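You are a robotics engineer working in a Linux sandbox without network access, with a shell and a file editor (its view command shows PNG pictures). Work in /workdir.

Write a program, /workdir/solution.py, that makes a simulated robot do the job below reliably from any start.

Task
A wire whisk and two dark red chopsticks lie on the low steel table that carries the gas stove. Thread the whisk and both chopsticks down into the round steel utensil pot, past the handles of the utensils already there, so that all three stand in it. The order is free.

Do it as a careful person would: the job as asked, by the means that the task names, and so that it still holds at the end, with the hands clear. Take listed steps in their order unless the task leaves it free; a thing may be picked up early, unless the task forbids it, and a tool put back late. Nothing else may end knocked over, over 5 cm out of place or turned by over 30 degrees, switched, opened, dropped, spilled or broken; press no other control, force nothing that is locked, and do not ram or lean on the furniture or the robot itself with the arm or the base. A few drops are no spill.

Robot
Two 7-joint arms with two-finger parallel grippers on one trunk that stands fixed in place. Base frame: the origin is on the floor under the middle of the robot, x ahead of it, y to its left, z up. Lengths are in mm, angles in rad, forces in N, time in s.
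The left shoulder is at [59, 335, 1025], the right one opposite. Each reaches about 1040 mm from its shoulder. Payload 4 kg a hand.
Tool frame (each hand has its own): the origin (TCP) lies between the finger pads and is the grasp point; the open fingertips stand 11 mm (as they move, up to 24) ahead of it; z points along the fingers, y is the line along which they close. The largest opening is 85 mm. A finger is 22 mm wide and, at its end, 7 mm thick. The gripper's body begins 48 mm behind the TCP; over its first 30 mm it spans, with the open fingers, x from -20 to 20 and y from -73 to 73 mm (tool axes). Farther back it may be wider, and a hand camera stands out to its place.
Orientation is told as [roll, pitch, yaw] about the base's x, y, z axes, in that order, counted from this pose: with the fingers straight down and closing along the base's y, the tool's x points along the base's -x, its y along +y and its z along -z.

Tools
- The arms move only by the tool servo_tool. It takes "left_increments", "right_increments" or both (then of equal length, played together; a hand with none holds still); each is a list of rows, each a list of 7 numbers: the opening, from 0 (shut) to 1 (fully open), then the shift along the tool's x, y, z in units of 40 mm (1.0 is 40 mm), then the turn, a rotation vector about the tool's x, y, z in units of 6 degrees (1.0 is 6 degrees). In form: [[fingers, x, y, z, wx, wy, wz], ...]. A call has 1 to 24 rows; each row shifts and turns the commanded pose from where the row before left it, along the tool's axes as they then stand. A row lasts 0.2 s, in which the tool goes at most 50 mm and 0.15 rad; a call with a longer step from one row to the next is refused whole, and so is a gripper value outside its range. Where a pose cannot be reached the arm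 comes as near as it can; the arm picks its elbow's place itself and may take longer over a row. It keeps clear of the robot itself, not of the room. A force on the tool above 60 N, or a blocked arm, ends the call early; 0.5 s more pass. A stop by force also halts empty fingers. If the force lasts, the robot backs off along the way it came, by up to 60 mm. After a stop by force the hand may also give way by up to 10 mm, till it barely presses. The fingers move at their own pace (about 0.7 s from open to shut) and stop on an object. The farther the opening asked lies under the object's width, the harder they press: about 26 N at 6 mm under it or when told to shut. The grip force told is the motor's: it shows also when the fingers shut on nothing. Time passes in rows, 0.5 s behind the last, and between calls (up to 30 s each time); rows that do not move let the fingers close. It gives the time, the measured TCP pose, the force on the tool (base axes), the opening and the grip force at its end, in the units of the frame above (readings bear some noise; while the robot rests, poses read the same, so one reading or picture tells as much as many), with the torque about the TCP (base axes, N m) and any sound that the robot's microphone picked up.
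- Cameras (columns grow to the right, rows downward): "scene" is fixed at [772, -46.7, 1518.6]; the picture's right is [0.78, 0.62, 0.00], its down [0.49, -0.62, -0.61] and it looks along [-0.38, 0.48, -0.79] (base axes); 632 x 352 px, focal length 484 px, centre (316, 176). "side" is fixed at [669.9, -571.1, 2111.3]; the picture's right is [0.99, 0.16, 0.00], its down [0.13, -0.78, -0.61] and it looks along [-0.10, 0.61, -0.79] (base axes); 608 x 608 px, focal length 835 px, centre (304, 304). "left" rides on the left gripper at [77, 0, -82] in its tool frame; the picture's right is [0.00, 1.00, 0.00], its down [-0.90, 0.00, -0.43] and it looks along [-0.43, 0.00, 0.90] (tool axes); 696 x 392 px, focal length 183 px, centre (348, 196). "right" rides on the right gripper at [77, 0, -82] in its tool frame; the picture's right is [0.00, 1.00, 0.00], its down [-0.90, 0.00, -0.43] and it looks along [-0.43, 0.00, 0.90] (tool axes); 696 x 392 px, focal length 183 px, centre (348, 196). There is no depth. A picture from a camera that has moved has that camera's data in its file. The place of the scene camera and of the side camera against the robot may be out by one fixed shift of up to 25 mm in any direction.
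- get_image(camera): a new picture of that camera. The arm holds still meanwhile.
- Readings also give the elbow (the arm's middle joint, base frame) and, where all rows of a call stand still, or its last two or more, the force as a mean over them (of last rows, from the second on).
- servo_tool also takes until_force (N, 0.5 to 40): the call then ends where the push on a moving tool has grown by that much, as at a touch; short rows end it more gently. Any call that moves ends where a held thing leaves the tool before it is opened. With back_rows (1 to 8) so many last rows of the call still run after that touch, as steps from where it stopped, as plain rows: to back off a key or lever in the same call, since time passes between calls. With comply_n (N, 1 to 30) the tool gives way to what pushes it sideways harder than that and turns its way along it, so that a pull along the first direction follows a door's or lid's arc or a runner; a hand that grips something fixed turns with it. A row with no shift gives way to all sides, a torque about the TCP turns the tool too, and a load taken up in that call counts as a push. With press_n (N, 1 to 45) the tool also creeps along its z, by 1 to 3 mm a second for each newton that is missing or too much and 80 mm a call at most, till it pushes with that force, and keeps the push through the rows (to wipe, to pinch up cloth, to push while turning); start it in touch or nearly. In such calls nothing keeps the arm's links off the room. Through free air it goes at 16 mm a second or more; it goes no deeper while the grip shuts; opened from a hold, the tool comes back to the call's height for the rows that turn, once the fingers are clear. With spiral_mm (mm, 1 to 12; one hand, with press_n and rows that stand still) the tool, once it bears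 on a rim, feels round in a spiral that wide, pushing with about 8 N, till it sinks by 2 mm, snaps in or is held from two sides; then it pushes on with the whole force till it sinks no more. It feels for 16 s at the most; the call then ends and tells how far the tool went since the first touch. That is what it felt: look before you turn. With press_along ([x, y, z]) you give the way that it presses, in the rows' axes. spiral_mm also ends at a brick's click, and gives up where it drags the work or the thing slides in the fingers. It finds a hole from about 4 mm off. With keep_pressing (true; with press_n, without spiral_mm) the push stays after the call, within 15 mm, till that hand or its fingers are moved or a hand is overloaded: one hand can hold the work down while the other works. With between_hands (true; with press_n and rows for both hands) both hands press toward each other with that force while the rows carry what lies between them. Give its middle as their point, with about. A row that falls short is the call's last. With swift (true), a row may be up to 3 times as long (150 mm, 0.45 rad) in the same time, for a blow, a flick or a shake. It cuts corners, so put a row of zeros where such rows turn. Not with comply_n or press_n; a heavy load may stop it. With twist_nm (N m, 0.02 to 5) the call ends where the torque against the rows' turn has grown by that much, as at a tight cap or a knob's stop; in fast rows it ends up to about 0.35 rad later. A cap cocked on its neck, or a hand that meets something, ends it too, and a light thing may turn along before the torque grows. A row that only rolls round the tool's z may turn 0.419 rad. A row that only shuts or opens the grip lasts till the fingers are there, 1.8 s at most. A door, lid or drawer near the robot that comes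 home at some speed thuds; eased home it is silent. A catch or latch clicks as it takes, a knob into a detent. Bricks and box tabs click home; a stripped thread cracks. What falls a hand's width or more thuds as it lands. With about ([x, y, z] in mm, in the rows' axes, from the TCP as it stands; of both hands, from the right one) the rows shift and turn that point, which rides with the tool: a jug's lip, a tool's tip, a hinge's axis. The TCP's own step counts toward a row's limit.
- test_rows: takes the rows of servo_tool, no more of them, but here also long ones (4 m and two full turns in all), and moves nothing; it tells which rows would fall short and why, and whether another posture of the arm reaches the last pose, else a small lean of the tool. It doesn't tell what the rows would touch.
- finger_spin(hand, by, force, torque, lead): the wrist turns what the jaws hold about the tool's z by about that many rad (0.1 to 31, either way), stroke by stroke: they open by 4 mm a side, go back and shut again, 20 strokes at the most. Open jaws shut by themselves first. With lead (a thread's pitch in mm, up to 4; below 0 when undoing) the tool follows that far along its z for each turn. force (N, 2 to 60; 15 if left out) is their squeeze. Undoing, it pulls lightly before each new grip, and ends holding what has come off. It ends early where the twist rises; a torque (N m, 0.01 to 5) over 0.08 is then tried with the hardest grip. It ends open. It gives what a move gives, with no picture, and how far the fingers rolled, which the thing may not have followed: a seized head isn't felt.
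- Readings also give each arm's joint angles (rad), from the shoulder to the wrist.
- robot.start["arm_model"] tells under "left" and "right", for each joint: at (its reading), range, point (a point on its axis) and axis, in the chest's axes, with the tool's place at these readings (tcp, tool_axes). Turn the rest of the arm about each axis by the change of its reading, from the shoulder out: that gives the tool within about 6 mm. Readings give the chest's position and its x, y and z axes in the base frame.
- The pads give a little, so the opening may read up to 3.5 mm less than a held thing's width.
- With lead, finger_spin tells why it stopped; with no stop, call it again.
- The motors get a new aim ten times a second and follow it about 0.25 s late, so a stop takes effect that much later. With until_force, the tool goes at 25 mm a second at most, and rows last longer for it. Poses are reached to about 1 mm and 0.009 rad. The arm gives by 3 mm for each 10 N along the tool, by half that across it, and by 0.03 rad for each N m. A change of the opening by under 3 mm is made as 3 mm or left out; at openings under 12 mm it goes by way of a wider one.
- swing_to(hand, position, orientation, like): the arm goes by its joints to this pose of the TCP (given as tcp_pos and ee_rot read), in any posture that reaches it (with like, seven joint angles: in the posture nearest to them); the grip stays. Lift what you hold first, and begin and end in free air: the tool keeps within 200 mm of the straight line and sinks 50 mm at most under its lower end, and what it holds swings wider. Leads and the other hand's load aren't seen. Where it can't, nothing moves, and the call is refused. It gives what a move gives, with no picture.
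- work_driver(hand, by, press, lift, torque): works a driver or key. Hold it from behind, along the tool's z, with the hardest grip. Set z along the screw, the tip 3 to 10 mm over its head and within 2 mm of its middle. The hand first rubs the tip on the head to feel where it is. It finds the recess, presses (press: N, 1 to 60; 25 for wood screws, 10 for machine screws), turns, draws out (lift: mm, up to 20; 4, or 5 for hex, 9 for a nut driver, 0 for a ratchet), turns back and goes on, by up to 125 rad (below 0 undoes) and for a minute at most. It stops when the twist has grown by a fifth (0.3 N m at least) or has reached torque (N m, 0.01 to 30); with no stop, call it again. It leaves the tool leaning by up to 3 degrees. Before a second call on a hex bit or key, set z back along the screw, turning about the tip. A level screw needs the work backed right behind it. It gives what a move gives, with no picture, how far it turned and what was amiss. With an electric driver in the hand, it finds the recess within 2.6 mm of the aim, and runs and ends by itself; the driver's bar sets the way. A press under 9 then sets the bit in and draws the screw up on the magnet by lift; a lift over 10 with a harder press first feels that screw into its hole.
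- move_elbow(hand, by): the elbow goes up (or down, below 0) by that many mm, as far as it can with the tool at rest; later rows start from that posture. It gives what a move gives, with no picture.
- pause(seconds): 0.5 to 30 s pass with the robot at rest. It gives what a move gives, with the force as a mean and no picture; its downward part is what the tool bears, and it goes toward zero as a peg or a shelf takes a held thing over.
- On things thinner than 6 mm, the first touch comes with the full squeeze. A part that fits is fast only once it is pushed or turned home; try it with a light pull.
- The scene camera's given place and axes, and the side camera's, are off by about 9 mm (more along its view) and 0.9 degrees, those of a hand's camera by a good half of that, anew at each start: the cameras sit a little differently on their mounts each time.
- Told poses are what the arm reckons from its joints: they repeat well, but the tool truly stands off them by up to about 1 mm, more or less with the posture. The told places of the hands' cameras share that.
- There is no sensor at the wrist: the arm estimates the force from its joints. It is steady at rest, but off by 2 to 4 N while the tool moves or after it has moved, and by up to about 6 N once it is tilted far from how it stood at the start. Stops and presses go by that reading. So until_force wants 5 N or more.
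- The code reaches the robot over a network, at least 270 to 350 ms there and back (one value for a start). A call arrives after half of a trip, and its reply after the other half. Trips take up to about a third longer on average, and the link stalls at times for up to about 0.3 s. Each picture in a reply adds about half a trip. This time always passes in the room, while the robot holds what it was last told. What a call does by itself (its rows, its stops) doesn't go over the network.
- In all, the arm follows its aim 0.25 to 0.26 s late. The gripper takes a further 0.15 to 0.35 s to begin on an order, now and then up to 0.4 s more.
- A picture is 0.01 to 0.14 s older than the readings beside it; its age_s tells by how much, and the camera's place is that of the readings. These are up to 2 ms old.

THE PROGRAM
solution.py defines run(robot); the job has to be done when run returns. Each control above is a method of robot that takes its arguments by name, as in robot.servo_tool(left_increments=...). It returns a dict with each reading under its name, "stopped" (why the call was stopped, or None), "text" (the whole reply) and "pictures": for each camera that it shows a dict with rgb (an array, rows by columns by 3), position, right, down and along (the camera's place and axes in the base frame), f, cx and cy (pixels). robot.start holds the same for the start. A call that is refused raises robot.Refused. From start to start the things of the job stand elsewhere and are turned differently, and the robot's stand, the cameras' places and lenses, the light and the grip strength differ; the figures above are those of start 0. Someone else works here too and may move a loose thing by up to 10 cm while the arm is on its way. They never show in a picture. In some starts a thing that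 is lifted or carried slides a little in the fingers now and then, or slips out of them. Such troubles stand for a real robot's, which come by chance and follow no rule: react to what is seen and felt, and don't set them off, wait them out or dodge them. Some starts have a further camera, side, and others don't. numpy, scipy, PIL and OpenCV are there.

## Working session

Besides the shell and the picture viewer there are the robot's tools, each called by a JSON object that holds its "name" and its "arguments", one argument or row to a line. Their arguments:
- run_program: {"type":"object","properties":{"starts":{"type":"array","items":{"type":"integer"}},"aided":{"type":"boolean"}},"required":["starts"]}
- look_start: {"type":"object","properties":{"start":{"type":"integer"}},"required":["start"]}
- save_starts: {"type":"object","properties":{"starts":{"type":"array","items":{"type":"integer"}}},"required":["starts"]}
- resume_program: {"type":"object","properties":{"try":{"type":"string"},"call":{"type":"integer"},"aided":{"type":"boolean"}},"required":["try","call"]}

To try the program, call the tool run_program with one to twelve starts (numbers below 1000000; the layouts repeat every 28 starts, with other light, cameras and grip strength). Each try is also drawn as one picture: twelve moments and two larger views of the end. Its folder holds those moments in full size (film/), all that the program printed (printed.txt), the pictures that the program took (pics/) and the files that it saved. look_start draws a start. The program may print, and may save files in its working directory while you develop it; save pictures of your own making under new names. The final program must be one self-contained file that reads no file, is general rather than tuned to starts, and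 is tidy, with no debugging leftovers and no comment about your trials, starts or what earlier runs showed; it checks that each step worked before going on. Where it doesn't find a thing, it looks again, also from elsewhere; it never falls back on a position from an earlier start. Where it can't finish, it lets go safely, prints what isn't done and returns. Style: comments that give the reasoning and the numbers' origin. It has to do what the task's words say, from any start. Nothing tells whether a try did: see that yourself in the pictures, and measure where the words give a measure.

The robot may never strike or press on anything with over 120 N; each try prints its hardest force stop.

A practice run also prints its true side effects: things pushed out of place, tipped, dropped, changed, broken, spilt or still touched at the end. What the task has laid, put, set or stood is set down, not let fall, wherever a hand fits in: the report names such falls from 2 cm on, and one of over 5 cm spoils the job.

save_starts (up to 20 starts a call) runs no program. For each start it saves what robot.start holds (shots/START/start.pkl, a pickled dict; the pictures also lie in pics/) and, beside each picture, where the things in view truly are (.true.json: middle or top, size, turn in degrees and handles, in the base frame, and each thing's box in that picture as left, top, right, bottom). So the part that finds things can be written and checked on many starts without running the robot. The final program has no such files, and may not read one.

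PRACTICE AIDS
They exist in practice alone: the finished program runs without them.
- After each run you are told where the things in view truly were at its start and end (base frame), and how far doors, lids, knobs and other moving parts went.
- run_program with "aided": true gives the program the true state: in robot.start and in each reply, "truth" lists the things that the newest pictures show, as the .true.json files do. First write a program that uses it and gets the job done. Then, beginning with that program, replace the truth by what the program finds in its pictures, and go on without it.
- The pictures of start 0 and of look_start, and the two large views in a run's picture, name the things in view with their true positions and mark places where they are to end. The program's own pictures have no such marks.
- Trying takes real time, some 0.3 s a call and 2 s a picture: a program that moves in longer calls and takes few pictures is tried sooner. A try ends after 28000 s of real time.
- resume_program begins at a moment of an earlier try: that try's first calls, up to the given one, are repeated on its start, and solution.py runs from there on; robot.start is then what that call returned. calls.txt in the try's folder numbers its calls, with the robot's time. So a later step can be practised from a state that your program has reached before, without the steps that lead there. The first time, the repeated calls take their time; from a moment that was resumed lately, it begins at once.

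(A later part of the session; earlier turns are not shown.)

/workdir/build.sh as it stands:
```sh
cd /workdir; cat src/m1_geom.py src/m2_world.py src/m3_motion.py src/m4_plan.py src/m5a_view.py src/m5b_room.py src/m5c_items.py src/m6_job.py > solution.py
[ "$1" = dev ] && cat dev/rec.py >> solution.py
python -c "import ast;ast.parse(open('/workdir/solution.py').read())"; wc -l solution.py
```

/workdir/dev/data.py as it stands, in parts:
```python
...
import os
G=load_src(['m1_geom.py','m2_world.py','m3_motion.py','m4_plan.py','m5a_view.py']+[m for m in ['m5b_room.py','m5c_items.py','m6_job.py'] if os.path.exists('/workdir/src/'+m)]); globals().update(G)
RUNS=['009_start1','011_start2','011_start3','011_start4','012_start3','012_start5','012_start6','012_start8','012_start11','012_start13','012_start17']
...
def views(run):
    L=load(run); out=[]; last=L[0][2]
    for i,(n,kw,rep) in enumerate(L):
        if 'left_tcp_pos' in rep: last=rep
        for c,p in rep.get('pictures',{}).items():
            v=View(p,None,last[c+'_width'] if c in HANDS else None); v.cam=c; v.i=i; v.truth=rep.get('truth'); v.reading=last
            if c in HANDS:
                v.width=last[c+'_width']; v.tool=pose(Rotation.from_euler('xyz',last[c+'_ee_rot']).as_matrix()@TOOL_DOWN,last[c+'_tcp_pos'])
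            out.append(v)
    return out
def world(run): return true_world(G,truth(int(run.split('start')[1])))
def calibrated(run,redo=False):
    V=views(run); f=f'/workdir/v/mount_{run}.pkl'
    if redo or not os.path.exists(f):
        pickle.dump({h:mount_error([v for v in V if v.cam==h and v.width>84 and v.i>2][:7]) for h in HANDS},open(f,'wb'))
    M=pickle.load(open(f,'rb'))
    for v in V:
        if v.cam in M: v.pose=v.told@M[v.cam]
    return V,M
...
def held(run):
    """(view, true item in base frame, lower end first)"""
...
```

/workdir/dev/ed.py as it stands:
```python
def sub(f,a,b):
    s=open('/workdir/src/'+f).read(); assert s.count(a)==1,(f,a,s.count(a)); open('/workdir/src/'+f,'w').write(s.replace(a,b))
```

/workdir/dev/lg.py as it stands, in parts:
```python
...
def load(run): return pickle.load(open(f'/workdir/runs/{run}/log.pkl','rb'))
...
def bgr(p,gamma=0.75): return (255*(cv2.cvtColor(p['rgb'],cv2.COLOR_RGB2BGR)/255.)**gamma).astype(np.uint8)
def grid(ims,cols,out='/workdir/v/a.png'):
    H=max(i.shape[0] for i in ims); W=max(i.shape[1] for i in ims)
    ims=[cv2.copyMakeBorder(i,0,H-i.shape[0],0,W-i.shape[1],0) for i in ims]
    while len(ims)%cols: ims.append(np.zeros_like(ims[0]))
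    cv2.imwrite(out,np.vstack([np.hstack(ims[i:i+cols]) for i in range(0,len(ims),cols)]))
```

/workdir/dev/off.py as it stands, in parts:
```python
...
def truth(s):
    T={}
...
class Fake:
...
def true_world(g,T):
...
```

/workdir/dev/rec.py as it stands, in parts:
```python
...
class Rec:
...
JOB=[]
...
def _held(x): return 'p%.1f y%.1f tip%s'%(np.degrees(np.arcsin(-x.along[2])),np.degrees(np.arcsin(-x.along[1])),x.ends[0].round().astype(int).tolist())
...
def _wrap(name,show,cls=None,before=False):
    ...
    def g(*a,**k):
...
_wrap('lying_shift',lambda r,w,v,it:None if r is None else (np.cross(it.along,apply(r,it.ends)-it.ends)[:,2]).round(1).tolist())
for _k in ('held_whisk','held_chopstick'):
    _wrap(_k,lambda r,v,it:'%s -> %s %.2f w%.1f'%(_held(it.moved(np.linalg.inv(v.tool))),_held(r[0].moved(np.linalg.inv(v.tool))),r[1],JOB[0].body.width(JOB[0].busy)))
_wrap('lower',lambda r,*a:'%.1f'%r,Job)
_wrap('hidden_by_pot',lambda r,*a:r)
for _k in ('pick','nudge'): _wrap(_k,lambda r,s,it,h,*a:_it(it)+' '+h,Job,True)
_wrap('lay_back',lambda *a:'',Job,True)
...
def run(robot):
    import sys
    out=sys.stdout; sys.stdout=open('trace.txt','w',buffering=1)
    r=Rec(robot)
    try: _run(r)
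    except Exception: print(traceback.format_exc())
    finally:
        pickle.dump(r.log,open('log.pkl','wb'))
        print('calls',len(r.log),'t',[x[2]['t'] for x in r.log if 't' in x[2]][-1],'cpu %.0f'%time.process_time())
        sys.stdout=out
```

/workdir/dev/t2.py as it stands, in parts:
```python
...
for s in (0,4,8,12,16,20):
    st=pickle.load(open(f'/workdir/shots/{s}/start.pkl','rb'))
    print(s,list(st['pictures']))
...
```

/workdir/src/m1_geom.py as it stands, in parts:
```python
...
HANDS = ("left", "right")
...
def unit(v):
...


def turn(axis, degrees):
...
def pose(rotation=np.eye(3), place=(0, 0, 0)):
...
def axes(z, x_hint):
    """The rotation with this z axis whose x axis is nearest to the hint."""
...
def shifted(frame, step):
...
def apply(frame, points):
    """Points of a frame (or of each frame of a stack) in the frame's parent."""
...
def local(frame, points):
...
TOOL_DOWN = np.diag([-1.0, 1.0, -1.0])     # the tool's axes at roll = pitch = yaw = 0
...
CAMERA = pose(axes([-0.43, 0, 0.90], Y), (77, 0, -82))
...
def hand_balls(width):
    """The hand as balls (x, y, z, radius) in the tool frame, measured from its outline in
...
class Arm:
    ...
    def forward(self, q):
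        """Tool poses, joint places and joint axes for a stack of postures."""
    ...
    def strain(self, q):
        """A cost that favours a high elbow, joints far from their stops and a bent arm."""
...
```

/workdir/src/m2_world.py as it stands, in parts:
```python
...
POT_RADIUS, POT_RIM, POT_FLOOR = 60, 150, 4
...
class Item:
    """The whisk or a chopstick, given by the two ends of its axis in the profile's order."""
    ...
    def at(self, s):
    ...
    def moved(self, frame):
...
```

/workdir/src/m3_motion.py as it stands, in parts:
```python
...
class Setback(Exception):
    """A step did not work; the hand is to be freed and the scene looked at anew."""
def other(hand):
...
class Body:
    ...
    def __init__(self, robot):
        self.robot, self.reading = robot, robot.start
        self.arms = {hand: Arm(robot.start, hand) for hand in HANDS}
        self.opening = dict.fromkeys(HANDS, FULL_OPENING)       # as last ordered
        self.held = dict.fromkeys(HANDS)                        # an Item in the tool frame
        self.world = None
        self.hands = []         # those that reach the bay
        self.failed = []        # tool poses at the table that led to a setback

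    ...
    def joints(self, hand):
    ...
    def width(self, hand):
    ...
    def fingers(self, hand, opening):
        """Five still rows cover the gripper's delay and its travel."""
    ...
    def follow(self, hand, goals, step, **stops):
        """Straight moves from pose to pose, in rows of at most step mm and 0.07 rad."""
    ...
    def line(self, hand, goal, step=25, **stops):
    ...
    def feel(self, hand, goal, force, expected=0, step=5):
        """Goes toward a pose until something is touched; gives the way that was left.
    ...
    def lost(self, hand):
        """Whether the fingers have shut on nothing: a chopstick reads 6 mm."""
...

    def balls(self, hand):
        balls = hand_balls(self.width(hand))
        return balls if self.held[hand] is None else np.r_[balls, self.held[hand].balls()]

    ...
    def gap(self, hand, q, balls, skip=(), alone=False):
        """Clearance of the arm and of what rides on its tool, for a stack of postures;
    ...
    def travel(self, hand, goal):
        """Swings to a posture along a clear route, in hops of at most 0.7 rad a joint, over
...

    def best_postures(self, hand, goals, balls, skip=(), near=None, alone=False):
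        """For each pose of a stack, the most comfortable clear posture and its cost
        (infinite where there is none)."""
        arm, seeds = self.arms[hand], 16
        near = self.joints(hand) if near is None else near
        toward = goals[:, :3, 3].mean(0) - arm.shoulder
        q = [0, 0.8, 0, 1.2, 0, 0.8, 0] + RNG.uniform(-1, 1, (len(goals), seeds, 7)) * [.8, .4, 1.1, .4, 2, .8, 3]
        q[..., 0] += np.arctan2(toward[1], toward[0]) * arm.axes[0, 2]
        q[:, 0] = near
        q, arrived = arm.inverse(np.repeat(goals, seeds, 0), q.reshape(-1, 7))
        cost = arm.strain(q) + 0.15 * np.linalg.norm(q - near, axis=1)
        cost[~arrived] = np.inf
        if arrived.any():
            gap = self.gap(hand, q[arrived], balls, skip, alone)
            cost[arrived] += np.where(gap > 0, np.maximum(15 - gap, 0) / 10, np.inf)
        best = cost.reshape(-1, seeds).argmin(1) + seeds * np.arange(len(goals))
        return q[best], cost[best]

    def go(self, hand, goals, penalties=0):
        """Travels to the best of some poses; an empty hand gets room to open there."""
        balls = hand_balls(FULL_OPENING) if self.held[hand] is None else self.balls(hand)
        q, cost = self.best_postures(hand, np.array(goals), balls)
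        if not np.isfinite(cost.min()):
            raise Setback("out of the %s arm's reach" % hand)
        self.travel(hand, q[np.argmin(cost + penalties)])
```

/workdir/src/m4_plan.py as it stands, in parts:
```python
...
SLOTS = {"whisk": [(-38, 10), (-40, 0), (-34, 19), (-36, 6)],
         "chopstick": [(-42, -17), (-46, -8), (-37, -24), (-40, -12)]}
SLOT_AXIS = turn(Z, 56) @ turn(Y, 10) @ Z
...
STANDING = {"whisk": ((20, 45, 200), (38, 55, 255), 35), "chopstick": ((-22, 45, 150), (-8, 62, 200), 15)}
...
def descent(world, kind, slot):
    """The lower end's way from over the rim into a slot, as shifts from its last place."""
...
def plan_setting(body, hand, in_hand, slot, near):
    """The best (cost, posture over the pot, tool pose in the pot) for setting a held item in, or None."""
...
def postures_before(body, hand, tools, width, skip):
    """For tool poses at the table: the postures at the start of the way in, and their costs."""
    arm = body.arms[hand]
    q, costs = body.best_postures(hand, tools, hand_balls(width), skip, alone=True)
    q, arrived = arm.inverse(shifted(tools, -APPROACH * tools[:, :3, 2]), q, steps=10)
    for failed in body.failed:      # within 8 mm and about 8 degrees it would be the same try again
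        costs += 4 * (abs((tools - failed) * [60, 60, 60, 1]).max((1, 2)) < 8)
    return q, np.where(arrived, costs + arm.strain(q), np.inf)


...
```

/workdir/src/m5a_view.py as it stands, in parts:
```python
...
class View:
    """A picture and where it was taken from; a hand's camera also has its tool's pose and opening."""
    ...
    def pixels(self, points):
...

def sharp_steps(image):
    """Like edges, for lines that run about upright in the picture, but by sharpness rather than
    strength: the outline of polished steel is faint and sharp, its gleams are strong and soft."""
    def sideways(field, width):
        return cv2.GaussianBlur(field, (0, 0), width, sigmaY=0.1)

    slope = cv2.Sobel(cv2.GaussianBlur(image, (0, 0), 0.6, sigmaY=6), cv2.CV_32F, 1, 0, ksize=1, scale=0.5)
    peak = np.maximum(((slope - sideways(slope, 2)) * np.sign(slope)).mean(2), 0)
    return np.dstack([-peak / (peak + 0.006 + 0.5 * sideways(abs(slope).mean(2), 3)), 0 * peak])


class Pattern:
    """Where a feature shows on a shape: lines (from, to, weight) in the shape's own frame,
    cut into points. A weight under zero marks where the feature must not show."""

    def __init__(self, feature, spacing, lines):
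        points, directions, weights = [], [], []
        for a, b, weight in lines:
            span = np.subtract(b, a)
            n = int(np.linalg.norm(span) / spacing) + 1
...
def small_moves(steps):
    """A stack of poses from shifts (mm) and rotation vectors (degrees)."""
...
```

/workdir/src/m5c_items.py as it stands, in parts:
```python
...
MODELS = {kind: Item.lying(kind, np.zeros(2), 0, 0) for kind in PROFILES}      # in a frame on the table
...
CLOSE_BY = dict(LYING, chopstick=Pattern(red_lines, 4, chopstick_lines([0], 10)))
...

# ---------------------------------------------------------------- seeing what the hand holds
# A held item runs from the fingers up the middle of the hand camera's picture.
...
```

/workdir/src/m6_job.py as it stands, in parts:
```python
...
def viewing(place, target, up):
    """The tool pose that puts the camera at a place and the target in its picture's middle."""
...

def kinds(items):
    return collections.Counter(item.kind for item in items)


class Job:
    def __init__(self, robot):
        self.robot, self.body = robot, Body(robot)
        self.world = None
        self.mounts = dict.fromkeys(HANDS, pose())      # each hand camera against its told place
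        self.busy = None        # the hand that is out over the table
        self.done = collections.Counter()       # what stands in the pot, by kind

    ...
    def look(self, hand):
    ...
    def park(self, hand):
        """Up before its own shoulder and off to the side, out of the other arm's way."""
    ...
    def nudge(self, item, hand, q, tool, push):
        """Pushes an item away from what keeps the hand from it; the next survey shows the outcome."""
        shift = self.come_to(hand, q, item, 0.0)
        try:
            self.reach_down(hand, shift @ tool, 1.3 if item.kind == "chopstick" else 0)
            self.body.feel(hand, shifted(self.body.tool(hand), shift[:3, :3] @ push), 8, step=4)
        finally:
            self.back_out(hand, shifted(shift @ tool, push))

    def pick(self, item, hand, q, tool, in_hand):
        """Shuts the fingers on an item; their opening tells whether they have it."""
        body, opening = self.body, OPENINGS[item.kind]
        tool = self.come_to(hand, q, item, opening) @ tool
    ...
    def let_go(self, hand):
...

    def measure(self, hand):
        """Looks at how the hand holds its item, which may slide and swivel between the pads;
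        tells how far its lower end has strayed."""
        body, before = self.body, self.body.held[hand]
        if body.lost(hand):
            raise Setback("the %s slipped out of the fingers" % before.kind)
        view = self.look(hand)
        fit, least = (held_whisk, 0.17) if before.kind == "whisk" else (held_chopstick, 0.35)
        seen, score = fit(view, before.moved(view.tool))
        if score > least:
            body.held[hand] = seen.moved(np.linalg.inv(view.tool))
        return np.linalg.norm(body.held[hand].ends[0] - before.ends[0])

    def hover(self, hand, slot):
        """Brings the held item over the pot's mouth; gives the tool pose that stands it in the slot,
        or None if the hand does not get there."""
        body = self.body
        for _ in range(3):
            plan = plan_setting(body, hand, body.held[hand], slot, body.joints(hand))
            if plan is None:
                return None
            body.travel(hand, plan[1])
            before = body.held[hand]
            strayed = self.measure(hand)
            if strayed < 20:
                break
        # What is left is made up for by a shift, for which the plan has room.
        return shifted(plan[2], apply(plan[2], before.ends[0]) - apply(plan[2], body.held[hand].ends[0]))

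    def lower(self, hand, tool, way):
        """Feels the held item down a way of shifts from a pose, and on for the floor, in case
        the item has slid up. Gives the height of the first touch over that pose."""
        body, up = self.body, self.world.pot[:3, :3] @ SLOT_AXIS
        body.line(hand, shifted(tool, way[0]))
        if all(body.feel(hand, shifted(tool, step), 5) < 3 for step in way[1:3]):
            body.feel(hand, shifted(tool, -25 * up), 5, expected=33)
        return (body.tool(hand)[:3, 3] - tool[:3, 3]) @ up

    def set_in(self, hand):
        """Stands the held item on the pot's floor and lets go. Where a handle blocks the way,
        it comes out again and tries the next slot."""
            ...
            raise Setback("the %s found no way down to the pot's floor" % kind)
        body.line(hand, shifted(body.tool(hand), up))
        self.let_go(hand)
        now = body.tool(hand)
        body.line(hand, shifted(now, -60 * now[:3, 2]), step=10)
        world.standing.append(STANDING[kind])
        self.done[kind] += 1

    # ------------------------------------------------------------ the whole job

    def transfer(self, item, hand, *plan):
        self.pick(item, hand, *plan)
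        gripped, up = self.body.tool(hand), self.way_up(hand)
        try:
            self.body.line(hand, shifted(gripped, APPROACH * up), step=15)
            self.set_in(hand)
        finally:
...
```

```bash
cd /workdir/dev; cat > t8.py <<'E'
from data import *
ims=[]
for run in RUNS:
    V,M=calibrated(run); W=world(run)
    sc=[v for v in V if v.cam=='scene']
    got=[]
    for v in sc:
        for h in HANDS:
            r=v.reading; w=r[h+'_width']; p=local(W.pot,r[h+'_tcp_pos'])
            if 3<w<55 and np.hypot(*p[:2])<90 and p[2]>300: got.append((v,h,w))
    print(run,local(W.bay,sc[0].told[:3,3]).round(),(sc[0].told[:3,2]@W.bay[:3,:3]).round(2),sc[0].focal,sc[0].rgb.shape,len(sc),[(v.i,h[0],w) for v,h,w in got])
    for v,h,w in got[:1]+got[-1:]:
        c=v.pixels(apply(W.pot,[0,0,230])).round().astype(int)
        im=cv2.copyMakeBorder(bgr(dict(rgb=v.rgb)),100,100,100,100,0)[c[1]:c[1]+200,c[0]+10:c[0]+170]
        im=cv2.resize(im,None,fx=1.5,fy=1.5,interpolation=cv2.INTER_CUBIC); cv2.putText(im,run[4:]+h[0],(2,15),0,.5,(0,0,255)); ims.append(im)
if ims: grid(ims,6)
for s in range(40):
    st=pickle.load(open(f'/workdir/shots/{s}/start.pkl','rb')); W=true_world(G,truth(s)); v=View(st['pictures']['scene'])
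    print(s,local(W.bay,v.told[:3,3]).round().astype(int).tolist(),v.pixels(apply(W.pot,[[0,0,150],[-20,20,380]])).round().astype(int).tolist(),'side' in st['pictures'],end=' | ' if s%2==0 else '\n')
E
python t8.py
```

```text
009_start1 [ 535. -161.  814.] [-0.45  0.42 -0.79] 475.7 (352, 632, 3) 6 [(116, 'l', 45.4), (155, 'r', 6.1)]
011_start2 [ -1. 115. 933.] [ 0.2   0.18 -0.96] 398.4 (352, 632, 3) 2 []
011_start3 [  66. -231.  789.] [ 0.2   0.55 -0.81] 483.6 (352, 632, 3) 2 []
011_start4 [ 510. -248.  691.] [-0.42  0.62 -0.66] 449.8 (352, 632, 3) 2 []
012_start3 [  66. -231.  789.] [ 0.2   0.55 -0.81] 483.6 (352, 632, 3) 2 []
012_start5 [ 443. -218.  776.] [-0.38  0.54 -0.75] 470.5 (352, 632, 3) 2 []
012_start6 [ 483. -162.  803.] [-0.39  0.47 -0.79] 403.9 (352, 632, 3) 2 []
012_start8 [ -81. -242.  758.] [ 0.28  0.59 -0.76] 467.1 (352, 632, 3) 2 []
012_start11 [-208.  747.  580.] [ 0.44 -0.71 -0.55] 483.6 (352, 632, 3) 2 []
012_start13 [ -55. -502. 1020.] [ 0.17  0.62 -0.76] 483.6 (352, 632, 3) 2 []
012_start17 [ -35. -296.  840.] [ 0.19  0.6  -0.78] 483.6 (352, 632, 3) 2 []
0 [13, -279, 839] [[507, 150], [537, 43]] True | 1 [535, -161, 814] [[471, 254], [516, 142]] True
2 [-1, 115, 933] [[397, 83], [408, 15]] False | 3 [66, -231, 789] [[412, 115], [419, -2]] True
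4 [510, -248, 691] [[459, 239], [488, 104]] True | 5 [443, -218, 776] [[491, 247], [534, 126]] True
6 [483, -162, 803] [[446, 240], [481, 143]] True | 7 [240, 3, 930] [[475, 200], [521, 134]] False
8 [-81, -242, 758] [[444, 113], [457, -1]] True | 9 [137, 65, 936] [[469, 123], [508, 54]] False
10 [262, 101, 928] [[441, 272], [487, 244]] True | 11 [-208, 747, 580] [[149, 148], [119, 22]] True
12 [514, -128, 813] [[455, 257], [497, 156]] True | 13 [-55, -502, 1020] [[421, 136], [426, 57]] True
14 [502, -144, 773] [[479, 272], [526, 149]] True | 15 [154, 127, 939] [[490, 142], [543, 94]] True
16 [-32, 118, 938] [[392, 80], [402, 13]] True | 17 [-35, -296, 840] [[456, 130], [471, 26]] True
18 [436, -193, 810] [[472, 225], [512, 110]] True | 19 [252, 39, 959] [[469, 221], [516, 169]] False
20 [523, -251, 706] [[483, 240], [519, 99]] True | 21 [259, 106, 940] [[461, 315], [518, 293]] True
22 [379, -23, 880] [[472, 289], [528, 215]] True | 23 [-38, 217, 925] [[239, 80], [203, 22]] True
24 [35, 14, 939] [[420, 84], [436, 5]] True | 25 [447, -156, 786] [[456, 256], [492, 150]] True
26 [490, -130, 808] [[442, 240], [479, 141]] True | 27 [532, -119, 811] [[447, 255], [488, 154]] True
28 [-133, -261, 782] [[471, 112], [489, 0]] True | 29 [160, 753, 716] [[175, 218], [148, 104]] True
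30 [151, 123, 946] [[495, 172], [550, 128]] True | 31 [-28, 104, 922] [[400, 83], [412, 11]] True
32 [499, -235, 703] [[468, 239], [500, 101]] True | 33 [62, -242, 787] [[472, 120], [497, 0]] True
34 [-79, 163, 890] [[304, 84], [288, 16]] True | 35 [474, -272, 793] [[481, 237], [517, 126]] True
36 [522, -171, 749] [[466, 248], [507, 123]] True | 37 [3, 60, 917] [[438, 91], [464, 18]] True
38 [44, 118, 933] [[422, 79], [441, 7]] False | 39 [-448, 899, 777] [[225, 148], [213, 66]] True
```

View /workdir/v/a.png

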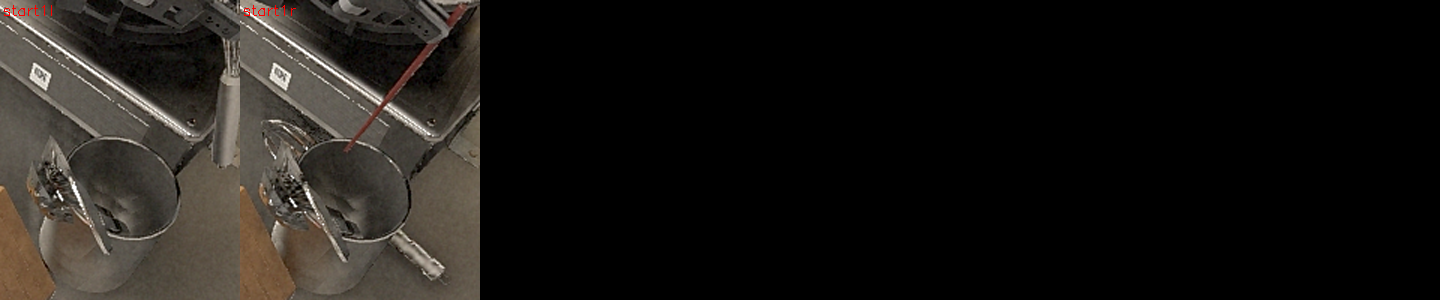

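```bash
cd /workdir; rm -rf src_old; cp -r src src_old; cd dev; cat fake.py; python - <<'E'
from ed import *
s=open('/workdir/src/m5c_items.py').read()
a=s.index('# ---------------------------------------------------------------- seeing what the hand holds')
s=s[:a]+'''def held_item(view, tool, item):
    """A held item as a view from the side shows it, and the fit's score. The pads keep it in
    their plane; in that it may have slid along itself, and swivelled about the grip."""
    def frame_on(thing, across):
        return pose(axes(np.cross(thing.along, across), thing.along), thing.at(grip))

    grip = (apply(tool, Z * 15) - item.ends[0]) @ item.along
    pivot, pattern = frame_on(item, tool[:3, 1]), CLOSE_BY[item.kind]
    # The pattern of the lying item serves, rolled so that it faces the camera.
    placed = (np.linalg.inv(pivot) @ frame_on(item, np.cross(view.pose[:3, 3] - item.middle, item.along))
              @ np.linalg.inv(frame_on(MODELS[item.kind], Y)))
    steps, ranges = np.zeros(6), (range(-30, 31, 5), (-5, 0, 5), np.arange(-70, 71, 1.5))
    for blur in (1.5, 0.8):
        grid = steps + [(slide, 0, shift, 0, swivel, 0) for slide, shift, swivel in itertools.product(*ranges)]
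        scores = pattern.score([view], pivot @ small_moves(grid) @ placed, blur)
        steps = grid[np.argmax(scores - np.abs(grid) @ [0.001, 0, 0.002, 0, 0.0005, 0])]
        ranges = (range(-6, 7), range(-4, 5), np.arange(-2, 2.1, 0.4))
    return item.moved(pivot @ small_moves(steps[None])[0] @ np.linalg.inv(pivot)), scores.max()
'''
open('/workdir/src/m5c_items.py','w').write(s)
s=open('/workdir/src/m5a_view.py').read()
a=s.index('def sharp_steps'); b=s.index('class Pattern')
open('/workdir/src/m5a_view.py','w').write(s[:a]+s[b:])

f='m6_job.py'
sub(f,'''def kinds(items):''','''def lookouts(body, hand):
    """Tool poses from which the other hand's camera has a clear sight of the item that a hand holds
    over the pot, and their costs: the mm of its swivel that one px stands for."""
    world, tool = body.world, body.tool(hand)
    item, target = body.held[hand].moved(tool), apply(world.pot, Z * (POT_RIM - 40))
    balls, tools, costs = hand_balls(body.width(hand)), [], []
    for bearing, distance, height in itertools.product(range(90, 271, 15), (260, 360, 480), (260, 360)):
        place = target + world.bay[:3, :3] @ turn(Z, bearing) @ [distance, 0, height]
        aside = abs(unit((place - target) * [1, 1, 0]) @ tool[:3, 1])
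        rays = np.linspace(item.at([0, 60, 120]), place, 30)[2:].reshape(-1, 3)
        in_hand = np.linalg.norm(local(tool, rays)[:, None] - balls[:, :3], axis=2) < balls[:, 3]
        hidden = (in_hand.any(1) | (world.distance(rays) < 0)).reshape(-1, 3).any(0).sum()
        if aside > 0.5 and hidden < 3:
            for off in (0, -30, 30):        # the picture is wide enough to look past the pot
                tools.append(viewing(place, place + turn(Z, off) @ (target - place), Z))
                costs.append(np.linalg.norm(place - item.middle) / 183 / aside + 2 * hidden + abs(off) / 100)
    return tools, np.array(costs)


def kinds(items):''')
s=open('/workdir/src/'+f).read()
a=s.index('    def measure(self'); b=s.index('    # ------------------------------------------------------------ the whole job')
s=s[:a]+'''    def measure(self, hand):
        """The other hand looks at the held item, which may have slid and swivelled between the pads,
        and at the pot. Tells how far the item's lower end has strayed."""
        body, before, watcher = self.body, self.body.held[hand], other(hand)
        for _ in range(3):
            if body.lost(hand):
                raise Setback("the %s slipped out of the fingers" % before.kind)
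            if self.lookout is None:
                tools, costs = lookouts(body, hand)
                self.lookout = body.tool(watcher)
                body.go(watcher, tools, 2 * costs + body.tried(np.array(tools)))
                self.lookout = body.tool(watcher)
            view, tool = self.look(watcher), body.tool(hand)
            seen, score = held_item(view, tool, before.moved(tool))
            if score > 0.1:
                body.held[hand] = seen.moved(np.linalg.inv(tool))
                return np.linalg.norm(body.held[hand].ends[0] - before.ends[0])
            body.failed.append(self.lookout)
            self.lookout = None
        raise Setback("the %s does not show in the hand" % before.kind)

    def hover(self, hand, slot):
        """Brings the held item over the pot's mouth; gives the tool pose that stands it in the slot,
        or None if the hand does not get there."""
        body = self.body
        for _ in range(4):
            before = body.held[hand]
            plan = plan_setting(body, hand, before, slot, body.joints(hand))
            if plan is None:
                return None
            body.travel(hand, plan[1])
            if self.measure(hand) < 20:
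                # What is left is made up for by a shift, for which the plan has room.
                return shifted(plan[2], apply(plan[2], before.ends[0]) - apply(plan[2], body.held[hand].ends[0]))
        return None

    def lower(self, hand, tool, way):
        """Feels the held item down a way of shifts from a pose, and on for the floor, in case the
        item has slid up. Gives the height over that pose at which it touched, or was seen to stray."""
        body, up = self.body, self.world.pot[:3, :3] @ SLOT_AXIS
        body.line(hand, shifted(tool, way[0]))
        if (body.feel(hand, shifted(tool, way[1]), 5) < 3 and self.measure(hand) < 15
                and body.feel(hand, shifted(tool, way[2]), 5) < 3):
            body.feel(hand, shifted(tool, -25 * up), 5, expected=33)
        return (body.tool(hand)[:3, 3] - tool[:3, 3]) @ up

    def set_in(self, hand):
        """Stands the held item on the pot's floor and lets go. Where a handle blocks the way,
        it comes out again and tries the next slot."""
        body, world = self.body, self.world
        kind, up, touches = body.held[hand].kind, world.pot[:3, :3] @ SLOT_AXIS, []
        for slot in SLOTS[kind]:
            tool = self.hover(hand, slot)
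            if tool is None:
                continue
            way = descent(world, kind, slot)
            height = self.lower(hand, tool, way)
            # Two touches at one height are the floor too: the item has slid down in the fingers.
            if height < 12 or height < 35 and any(abs(height - touch) < 3 for touch in touches):
                break
            if body.lost(hand) and height < POT_RIM - 20:       # it slipped out inside the pot
                break
            touches.append(height)
            body.follow(hand, [shifted(tool, step) for step in way[2::-1] if step @ up > height], 15)
            self.measure(hand)
        else:
            raise Setback("the %s found no way down to the pot's floor" % kind)
        body.line(hand, shifted(body.tool(hand), up))
        self.let_go(hand)
        now = body.tool(hand)
        body.line(hand, shifted(now, -60 * now[:3, 2]), step=10)
        world.standing.append(STANDING[kind])
        self.done[kind] += 1

'''+s[b:]
s=s.replace('''        finally:
            if self.body.held[hand] is not None:
''','''        finally:
            if self.lookout is not None:
                self.lookout = None
                self.park(other(hand))
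            if self.body.held[hand] is not None:
''')
s=s.replace('''        self.done = collections''','''        self.lookout = None     # the other hand's pose while it watches that one
        self.done = collections''')
open('/workdir/src/'+f,'w').write(s)
sub('m4_plan.py','''    for failed in body.failed:      # within 8 mm and about 8 degrees it would be the same try again
        costs += 4 * (abs((tools - failed) * [60, 60, 60, 1]).max((1, 2)) < 8)
    return q, np.where(arrived, costs + arm.strain(q), np.inf)''','''    return q, np.where(arrived, costs + arm.strain(q) + body.tried(tools), np.inf)''')
sub('m3_motion.py','''    def balls(self, hand):''','''    def tried(self, tools):
        """A cost for poses within 8 mm and about 8 degrees of one that led to a setback."""
        return 4 * sum(abs((tools - failed) * [60, 60, 60, 1]).max((1, 2)) < 8 for failed in self.failed)

    def balls(self, hand):''')
sub('m3_motion.py','# tool poses at the table that led to a setback','# tool poses that led to a setback')
E
cat > t9.py <<'E'
from data import *
import time
def setq(b,h,q):
    T=b.arms[h].forward(q)[0][0]; r=dict(b.reading); r[h+'_joint angles']=q.tolist(); r[h+'_tcp_pos']=T[:3,3].tolist(); r[h+'_ee_rot']=Rotation.from_matrix(T[:3,:3]@TOOL_DOWN).as_euler('xyz').tolist(); b.reading=r
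for s in (0,1,2,3,4,5,7,17,24):
    W=true_world(G,truth(s)); W.lying=[]; W.standing=[STANDING['whisk']]
    for hand in HANDS:
        J=Job(Fake(s)); b=J.body; b.world=J.world=W
        b.swing=lambda h,q: setq(b,h,q)
        for h in HANDS: J.park(h) if s not in () else 0
        p=10; d=np.array([np.cos(np.radians(p)),0,np.sin(np.radians(p))]); g=np.array([-8,0,20.]); it=Item('chopstick',g+d*200,g-d*20)
        pl=plan_setting(b,hand,it,SLOTS['chopstick'][0],b.joints(hand))
        if not pl: print(s,hand,'no plan'); continue
        setq(b,hand,pl[1]); b.held[hand]=it; b.reading[hand+'_width']=6.0
        t=time.time(); tools,costs=lookouts(b,hand); o=other(hand)
        try:
            b.go(o,tools,2*costs); T=b.tool(o); i=np.argmin([np.linalg.norm(x-T) for x in tools])
            print(s,hand,len(tools),'cam',local(W.bay,(T@CAMERA)[:3,3]).round(),'cost %.1f'%costs[i],'strain %.1f'%b.arms[o].strain(b.joints(o))[0],'gap %.0f'%b.gap(o,b.joints(o),b.balls(o))[0],'own gap %.0f/%.0f'%(b.gap(hand,b.joints(hand),b.balls(hand)[20:40])[0],b.gap(hand,b.joints(hand),b.balls(hand)[20:40],alone=True)[0]),'%.1fs'%(time.time()-t))
        except Setback as e: print(s,hand,e)
E
python t9.py
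```

```text
"""kinematic stand-in: checks the moves of find_room and survey against the true world"""
from data import *
class Kin:
    class Refused(Exception): pass
    def __init__(s,n):
        s.start=Fake(n).start; s.now=dict(s.start); s.true=true_world(G,truth(n)); s.b=Body(s); s.b.world=s.true; s.worst=999; s.n=0
    def put(s,h,qs):
        a=s.b.arms[h]; s.b.reading=s.now
        g=s.b.gap(h,qs,hand_balls(s.now[h+'_width']),alone=True)
        if len(qs)>3: s.worst=min(s.worst,g[2:].min()); (g.min()<15) and print("  call",s.n,h,g.round())
        T=a.forward(qs[-1])[0][0]
        s.now=dict(s.now,stopped=None); s.now[h+'_joint angles']=qs[-1].tolist(); s.now[h+'_tcp_pos']=T[:3,3].tolist(); s.now[h+'_ee_rot']=Rotation.from_matrix(T[:3,:3]@TOOL_DOWN).as_euler('xyz').tolist()
        s.n+=1; return s.now
    def swing_to(s,hand,position,like,orientation): return s.put(hand,np.linspace(s.now[hand+'_joint angles'],like,10))
    def servo_tool(s,**k):
        h='left' if 'left_increments' in k else 'right'; a=s.b.arms[h]; q=np.array(s.now[h+'_joint angles']); T=a.forward(q)[0][0]; qs=[]
        for r in k[h+'_increments']:
            T=T@pose(Rotation.from_rotvec(np.radians(6)*np.array(r[4:])).as_matrix(),40*np.array(r[1:4])); q=a.inverse(T,q,margin=0)[0][0]; qs.append(q)
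        s.now[h+'_width']=r[0]*85
        return s.put(h,np.array(qs))
for n in map(int,sys.argv[1:]):
    r=Kin(n); J=Job(r); t0=time.time(); log=[]
    st=r.start; J.find_bay=lambda: rough_bay([View(p,width=st[c+'_width'] if c in HANDS else None) for c,p in st['pictures'].items()])
    class V: told=pose()
    J.look=lambda h: V()
    def pf(w,v): w.bay,w.block,w.pot=r.true.bay,r.true.block,r.true.pot; return True
    G['place_furniture']=pf; G['mount_error']=lambda v: pose()
    tour=J.tour
    def t(h,stops):
        v=tour(h,stops); log.append('%s%d/%d'%(h[0],len(v),len(stops))); return v
    J.tour=t
    z0=[local(r.true.bay,st[h+'_tcp_pos']).round().astype(int).tolist() for h in HANDS]
    J.find_room()
    for h in J.body.hands: J.tour(h,CORNER_VIEWS)
    J.park(J.busy)
    print(n,z0,J.body.hands,' '.join(log),'worst %.0f'%r.worst,'calls',r.n,'%.0fs'%(time.time()-t0),flush=True)
0 left 129 cam [-29. 389. 370.] cost 4.8 strain -0.6 gap 0 own gap 70/70 1.6s
0 right no plan
1 left 129 cam [368.  14. 470.] cost 2.3 strain -0.8 gap 88 own gap 56/56 0.3s
1 right 129 cam [305. 490. 470.] cost 1.7 strain -0.8 gap 5 own gap 48/70 0.3s
2 left 129 cam [368.  14. 470.] cost 2.3 strain -0.8 gap 88 own gap 56/56 0.3s
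2 right 129 cam [305. 490. 470.] cost 1.7 strain -0.9 gap 4 own gap 48/70 0.3s
3 left 129 cam [305.  40. 470.] cost 2.6 strain -0.9 gap 50 own gap 56/56 0.3s
3 right 129 cam [251. 449. 470.] cost 1.8 strain -0.9 gap 5 own gap 29/70 0.3s
4 left 129 cam [368.  14. 470.] cost 2.5 strain -0.8 gap 64 own gap 70/70 0.5s
4 right 129 cam [305. 490. 470.] cost 1.7 strain -0.8 gap 4 own gap 48/70 0.3s
5 left 129 cam [368.  14. 470.] cost 2.5 strain -0.8 gap 64 own gap 70/70 0.5s
5 right 129 cam [305. 490. 470.] cost 1.7 strain -0.7 gap 4 own gap 48/70 0.3s
7 left 129 cam [305.  40. 470.] cost 2.3 strain -0.5 gap 55 own gap 56/56 0.5s
7 right 129 cam [251. 449. 470.] cost 1.8 strain -1.0 gap 4 own gap 29/70 0.3s
17 left no plan
17 right 129 cam [123. 445. 470.] cost 2.8 strain -0.7 gap 12 own gap 70/70 0.4s
24 left 129 cam [368.  14. 470.] cost 2.5 strain -0.8 gap 65 own gap 70/70 0.5s
24 right no plan
```

```bash
cd /workdir/dev; python - <<'E'
from ed import *
sub('m3_motion.py','''    def best_postures(self, hand, goals, balls, skip=(), near=None, alone=False):
        """For each pose of a stack, the most comfortable clear posture and its cost
        (infinite where there is none)."""''','''    def best_postures(self, hand, goals, balls, skip=(), near=None, alone=False, room=0):
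        """For each pose of a stack, the most comfortable posture with room mm to spare, and its
        cost (infinite where there is none)."""''')
sub('m3_motion.py','gap = self.gap(hand, q[arrived], balls, skip, alone)','gap = self.gap(hand, q[arrived], balls, skip, alone) - room')
sub('m3_motion.py','def go(self, hand, goals, penalties=0):','def go(self, hand, goals, penalties=0, room=0):')
sub('m3_motion.py','self.best_postures(hand, np.array(goals), balls)','self.best_postures(hand, np.array(goals), balls, room=room)')
sub('m6_job.py','2 * costs + body.tried(np.array(tools)))','costs + body.tried(np.array(tools)), room=20)')
sub('m6_job.py','(260, 360, 480), (260, 360)):','(260, 360, 480, 600), (260, 350, 440)):')
E
sed -i 's/b.go(o,tools,2\*costs)/b.go(o,tools,costs,20)/' t9.py; python t9.py
```

```text
0 left out of the right arm's reach
0 right no plan
1 left 261 cam [305.  40. 460.] cost 2.3 strain -0.8 gap 55 own gap 56/56 0.6s
1 right 261 cam [251. 449. 550.] cost 2.1 strain -1.2 gap 49 own gap 47/70 0.6s
2 left 261 cam [368.  14. 460.] cost 2.3 strain -0.8 gap 87 own gap 56/56 0.6s
2 right 261 cam [251. 449. 550.] cost 2.1 strain -1.2 gap 49 own gap 47/70 0.6s
3 left 261 cam [305.  40. 460.] cost 2.6 strain -1.0 gap 50 own gap 56/56 0.6s
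3 right 261 cam [251. 449. 550.] cost 2.1 strain -1.1 gap 49 own gap 47/70 0.6s
4 left 261 cam [368.  14. 460.] cost 2.5 strain -0.8 gap 65 own gap 70/70 0.7s
4 right 261 cam [251. 449. 550.] cost 2.1 strain -1.2 gap 49 own gap 47/70 0.6s
5 left 261 cam [368.  14. 460.] cost 2.5 strain -0.8 gap 65 own gap 70/70 0.9s
5 right 261 cam [251. 449. 550.] cost 2.1 strain -1.1 gap 49 own gap 47/70 0.6s
7 left 261 cam [305.  40. 460.] cost 2.6 strain -0.9 gap 50 own gap 56/56 0.8s
7 right 261 cam [251. 449. 550.] cost 2.1 strain -1.1 gap 49 own gap 47/70 0.6s
17 left no plan
17 right 261 cam [123. 445. 550.] cost 3.4 strain -0.9 gap 81 own gap 70/70 0.8s
24 left 261 cam [368.  14. 460.] cost 2.5 strain -0.8 gap 65 own gap 70/70 0.7s
24 right no plan
```

```bash
cd /workdir/dev; cat > t10.py <<'E'
from data import *
exec(open('t9.py').read().split('for s in')[0])
s=0; hand='left'
W=true_world(G,truth(s)); W.lying=[]; W.standing=[STANDING['whisk']]
J=Job(Fake(s)); b=J.body; b.world=J.world=W
b.swing=lambda h,q: setq(b,h,q)
for h in HANDS: J.park(h)
p=10; d=np.array([np.cos(np.radians(p)),0,np.sin(np.radians(p))]); g=np.array([-8,0,20.]); it=Item('chopstick',g+d*200,g-d*20)
pl=plan_setting(b,hand,it,SLOTS['chopstick'][0],b.joints(hand)); setq(b,hand,pl[1]); b.held[hand]=it; b.reading[hand+'_width']=6.0
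print('tool z',(b.tool(hand)[:3,2]@W.bay[:3,:3]).round(2),'joints',local(W.bay,b.arms[hand].forward(pl[1])[1][0][[1,3,5]]).round())
target=apply(W.pot,Z*110); o='right'
for bearing in (210,225,240,255):
  for dist in (480,600,720):
    for hh in (260,350):
        place=target+W.bay[:3,:3]@turn(Z,bearing)@[dist,0,hh]
        tools=np.array([viewing(place,place+turn(Z,off)@(target-place),Z) for off in (0,-25,-45)])
        q,c=b.best_postures(o,tools,hand_balls(85),alone=True); g=b.gap(o,q,hand_balls(85))
        item=it.moved(b.tool(hand)); rays=np.linspace(item.at([0,60,120]),place,30)[2:].reshape(-1,3)
        print(bearing,dist,hh,local(W.bay,place).round(),'aside %.2f'%abs(unit((place-target)*[1,1,0])@b.tool(hand)[:3,1]),(W.distance(rays)<0).reshape(-1,3).any(0).astype(int),c.round(1),g.round())
E
python t10.py
```

```text
tool z [ 0.9   0.3  -0.31] joints [[-220.  495.  345.]
 [ -57.  319.  690.]
 [ 132.  197.  471.]]
210 480 260 [ 19.  25. 370.] aside 0.17 [0 0 0] [-0.  -0.2  0. ] [116. 118. 120.]
210 480 350 [ 19.  25. 460.] aside 0.17 [0 0 0] [-0.5 -0.6 -0.5] [64. 70. 67.]
210 600 260 [-85. -35. 370.] aside 0.17 [0 0 0] [-0.1  0.1  0.2] [129. 130. 129.]
210 600 350 [-85. -35. 460.] aside 0.17 [0 0 0] [-0.5 -0.4 -0.4] [153. 154. 163.]
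210 720 260 [-189.  -95.  370.] aside 0.17 [0 0 0] [0.2 0.6 1.3] [172. 158. 142.]
210 720 350 [-189.  -95.  460.] aside 0.17 [0 0 0] [-0.2  0.2  0.5] [172. 157. 143.]
225 480 260 [ 96. -74. 370.] aside 0.42 [0 0 0] [ 0.1  0.2 -0.2] [ 18. 114. 115.]
225 480 350 [ 96. -74. 460.] aside 0.42 [0 0 0] [-0.2 -0.3 -0.5] [ 18. 114. 130.]
225 600 260 [  11. -159.  370.] aside 0.42 [0 0 0] [ 0.1 -0.1 -0.2] [20. 56. 55.]
225 600 350 [  11. -159.  460.] aside 0.42 [0 0 0] [-0.2 -0.4 -0.5] [18. 60. 55.]
225 720 260 [ -74. -244.  370.] aside 0.42 [0 0 0] [inf inf inf] [ -5. -13. -16.]
225 720 350 [ -74. -244.  460.] aside 0.42 [0 0 0] [inf inf inf] [ -6. -11. -16.]
240 480 260 [ 195. -151.  370.] aside 0.64 [1 0 0] [inf inf 0.7] [-75. -28.  34.]
240 480 350 [ 195. -151.  460.] aside 0.64 [1 0 0] [inf inf 0.3] [ -7. -29.  33.]
240 600 260 [ 135. -255.  370.] aside 0.64 [0 0 0] [inf inf inf] [-70. -48. -47.]
240 600 350 [ 135. -255.  460.] aside 0.64 [1 0 0] [inf inf inf] [-57. -65. -49.]
240 720 260 [  75. -359.  370.] aside 0.64 [1 1 1] [inf inf inf] [ -40.  -82. -135.]
240 720 350 [  75. -359.  460.] aside 0.64 [1 0 0] [inf inf inf] [ -2. -98. -95.]
255 480 260 [ 311. -199.  370.] aside 0.81 [1 1 0] [inf inf inf] [-69. -45. -82.]
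255 480 350 [ 311. -199.  460.] aside 0.81 [1 0 0] [inf inf inf] [-75.   3. -50.]
255 600 260 [ 280. -315.  370.] aside 0.81 [1 1 1] [inf inf inf] [ -39.  -38. -115.]
255 600 350 [ 280. -315.  460.] aside 0.81 [1 1 0] [inf inf inf] [-62. -34. -90.]
255 720 260 [ 249. -430.  370.] aside 0.81 [1 1 1] [inf inf inf] [-38. -57. -97.]
255 720 350 [ 249. -430.  460.] aside 0.81 [1 1 0] [inf inf inf] [-19. -60. -66.]
```

```bash
cd /workdir/dev; python - <<'E'
from ed import *
f='m6_job.py'
sub(f,'apply(world.pot, Z * (POT_RIM - 40))','apply(world.pot, Z * 70)')
sub(f,'range(90, 271, 15), (260, 360, 480, 600), (260, 350, 440)):','range(90, 271, 10), (260, 360, 480), (300, 390, 480)):')
sub(f,'aside > 0.5 and hidden < 3','aside > 0.35 and hidden < 3')
sub(f,'for off in (0, -30, 30):  ','for off in (0, -25, 25, -45, 45):')
E
python t9.py; cd ..; python - <<'E'
s=open('dev/rec.py').read()
a=s.index("for _k in ('held_whisk'"); b=s.index("_wrap('lower'")
s=s[:a]+'''def _hi(r,v,tool,it):
    J=JOB[0]; J.robot.get_image(camera=J.busy)
    J.robot.log.append(('note',dict(prior=it.ends,got=r[0].ends,kind=it.kind,tool=tool,pose=v.pose,pot=J.world.pot,hand=J.busy,i=len(J.robot.log)-2,mount=J.mounts[J.busy]),{}))
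    return '%s -> %s %.2f w%.1f foot%s'%(_held(it.moved(np.linalg.inv(tool))),_held(r[0].moved(np.linalg.inv(tool))),r[1],J.body.width(J.busy),local(J.world.pot,r[0].ends[0]).round().astype(int).tolist())
_wrap('held_item',_hi)
'''+s[b:]
s=s.replace("_wrap('hidden_by_pot',lambda r,*a:r)\n","")
open('dev/rec.py','w').write(s)
E
sh build.sh dev
```

```text
0 left 550 cam [204. -11. 370.] cost 4.6 strain -0.5 gap 94 own gap 70/70 1.8s
0 right no plan
1 left 550 cam [346.  21. 460.] cost 2.6 strain -0.9 gap 55 own gap 67/70 1.2s
1 right 550 cam [268. 464. 550.] cost 2.1 strain -1.1 gap 65 own gap 56/70 1.2s
2 left 550 cam [346.  21. 460.] cost 2.3 strain -0.9 gap 81 own gap 56/56 1.1s
2 right 550 cam [268. 464. 550.] cost 2.1 strain -1.1 gap 65 own gap 56/70 1.3s
3 left 550 cam [346.  21. 460.] cost 2.5 strain -0.9 gap 73 own gap 56/56 1.3s
3 right 550 cam [268. 464. 550.] cost 2.1 strain -1.0 gap 65 own gap 56/70 1.2s
4 left 550 cam [346.  21. 460.] cost 2.6 strain -0.9 gap 55 own gap 67/70 1.3s
4 right 550 cam [268. 464. 550.] cost 2.1 strain -1.1 gap 65 own gap 56/70 1.2s
5 left 550 cam [346.  21. 460.] cost 2.6 strain -0.9 gap 55 own gap 67/70 1.4s
5 right 550 cam [268. 464. 550.] cost 2.1 strain -1.1 gap 65 own gap 56/70 1.1s
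7 left 550 cam [346.  21. 460.] cost 2.3 strain -0.7 gap 81 own gap 56/56 1.3s
7 right 550 cam [236. 432. 550.] cost 2.3 strain -1.1 gap 38 own gap 47/70 1.1s
17 left no plan
17 right 550 cam [123. 445. 550.] cost 3.3 strain -0.9 gap 82 own gap 70/70 1.4s
24 left 550 cam [346.  21. 460.] cost 2.6 strain -0.9 gap 55 own gap 67/70 1.3s
24 right no plan
1540 solution.py
```

```bash
cd /workdir; python - <<'E'
s=open('dev/rec.py').read()
s=s.replace("J.robot.log.append(('note',dict(","NOTES.append(dict(").replace("mount=J.mounts[J.busy]),{}))","mount=J.mounts[J.busy]))").replace("JOB=[]\n","JOB=[]; NOTES=[]\n")
s=s.replace("pickle.dump(r.log,open('log.pkl','wb'))","pickle.dump(r.log,open('log.pkl','wb')); pickle.dump(NOTES,open('notes.pkl','wb'))")
open('dev/rec.py','w').write(s)
E
sh build.sh dev; df -h /workdir | tail -1; du -sh runs
```

```text
1540 solution.py
/dev/vda        252G  3.2G   78G   4% /
1.4G	runs
```

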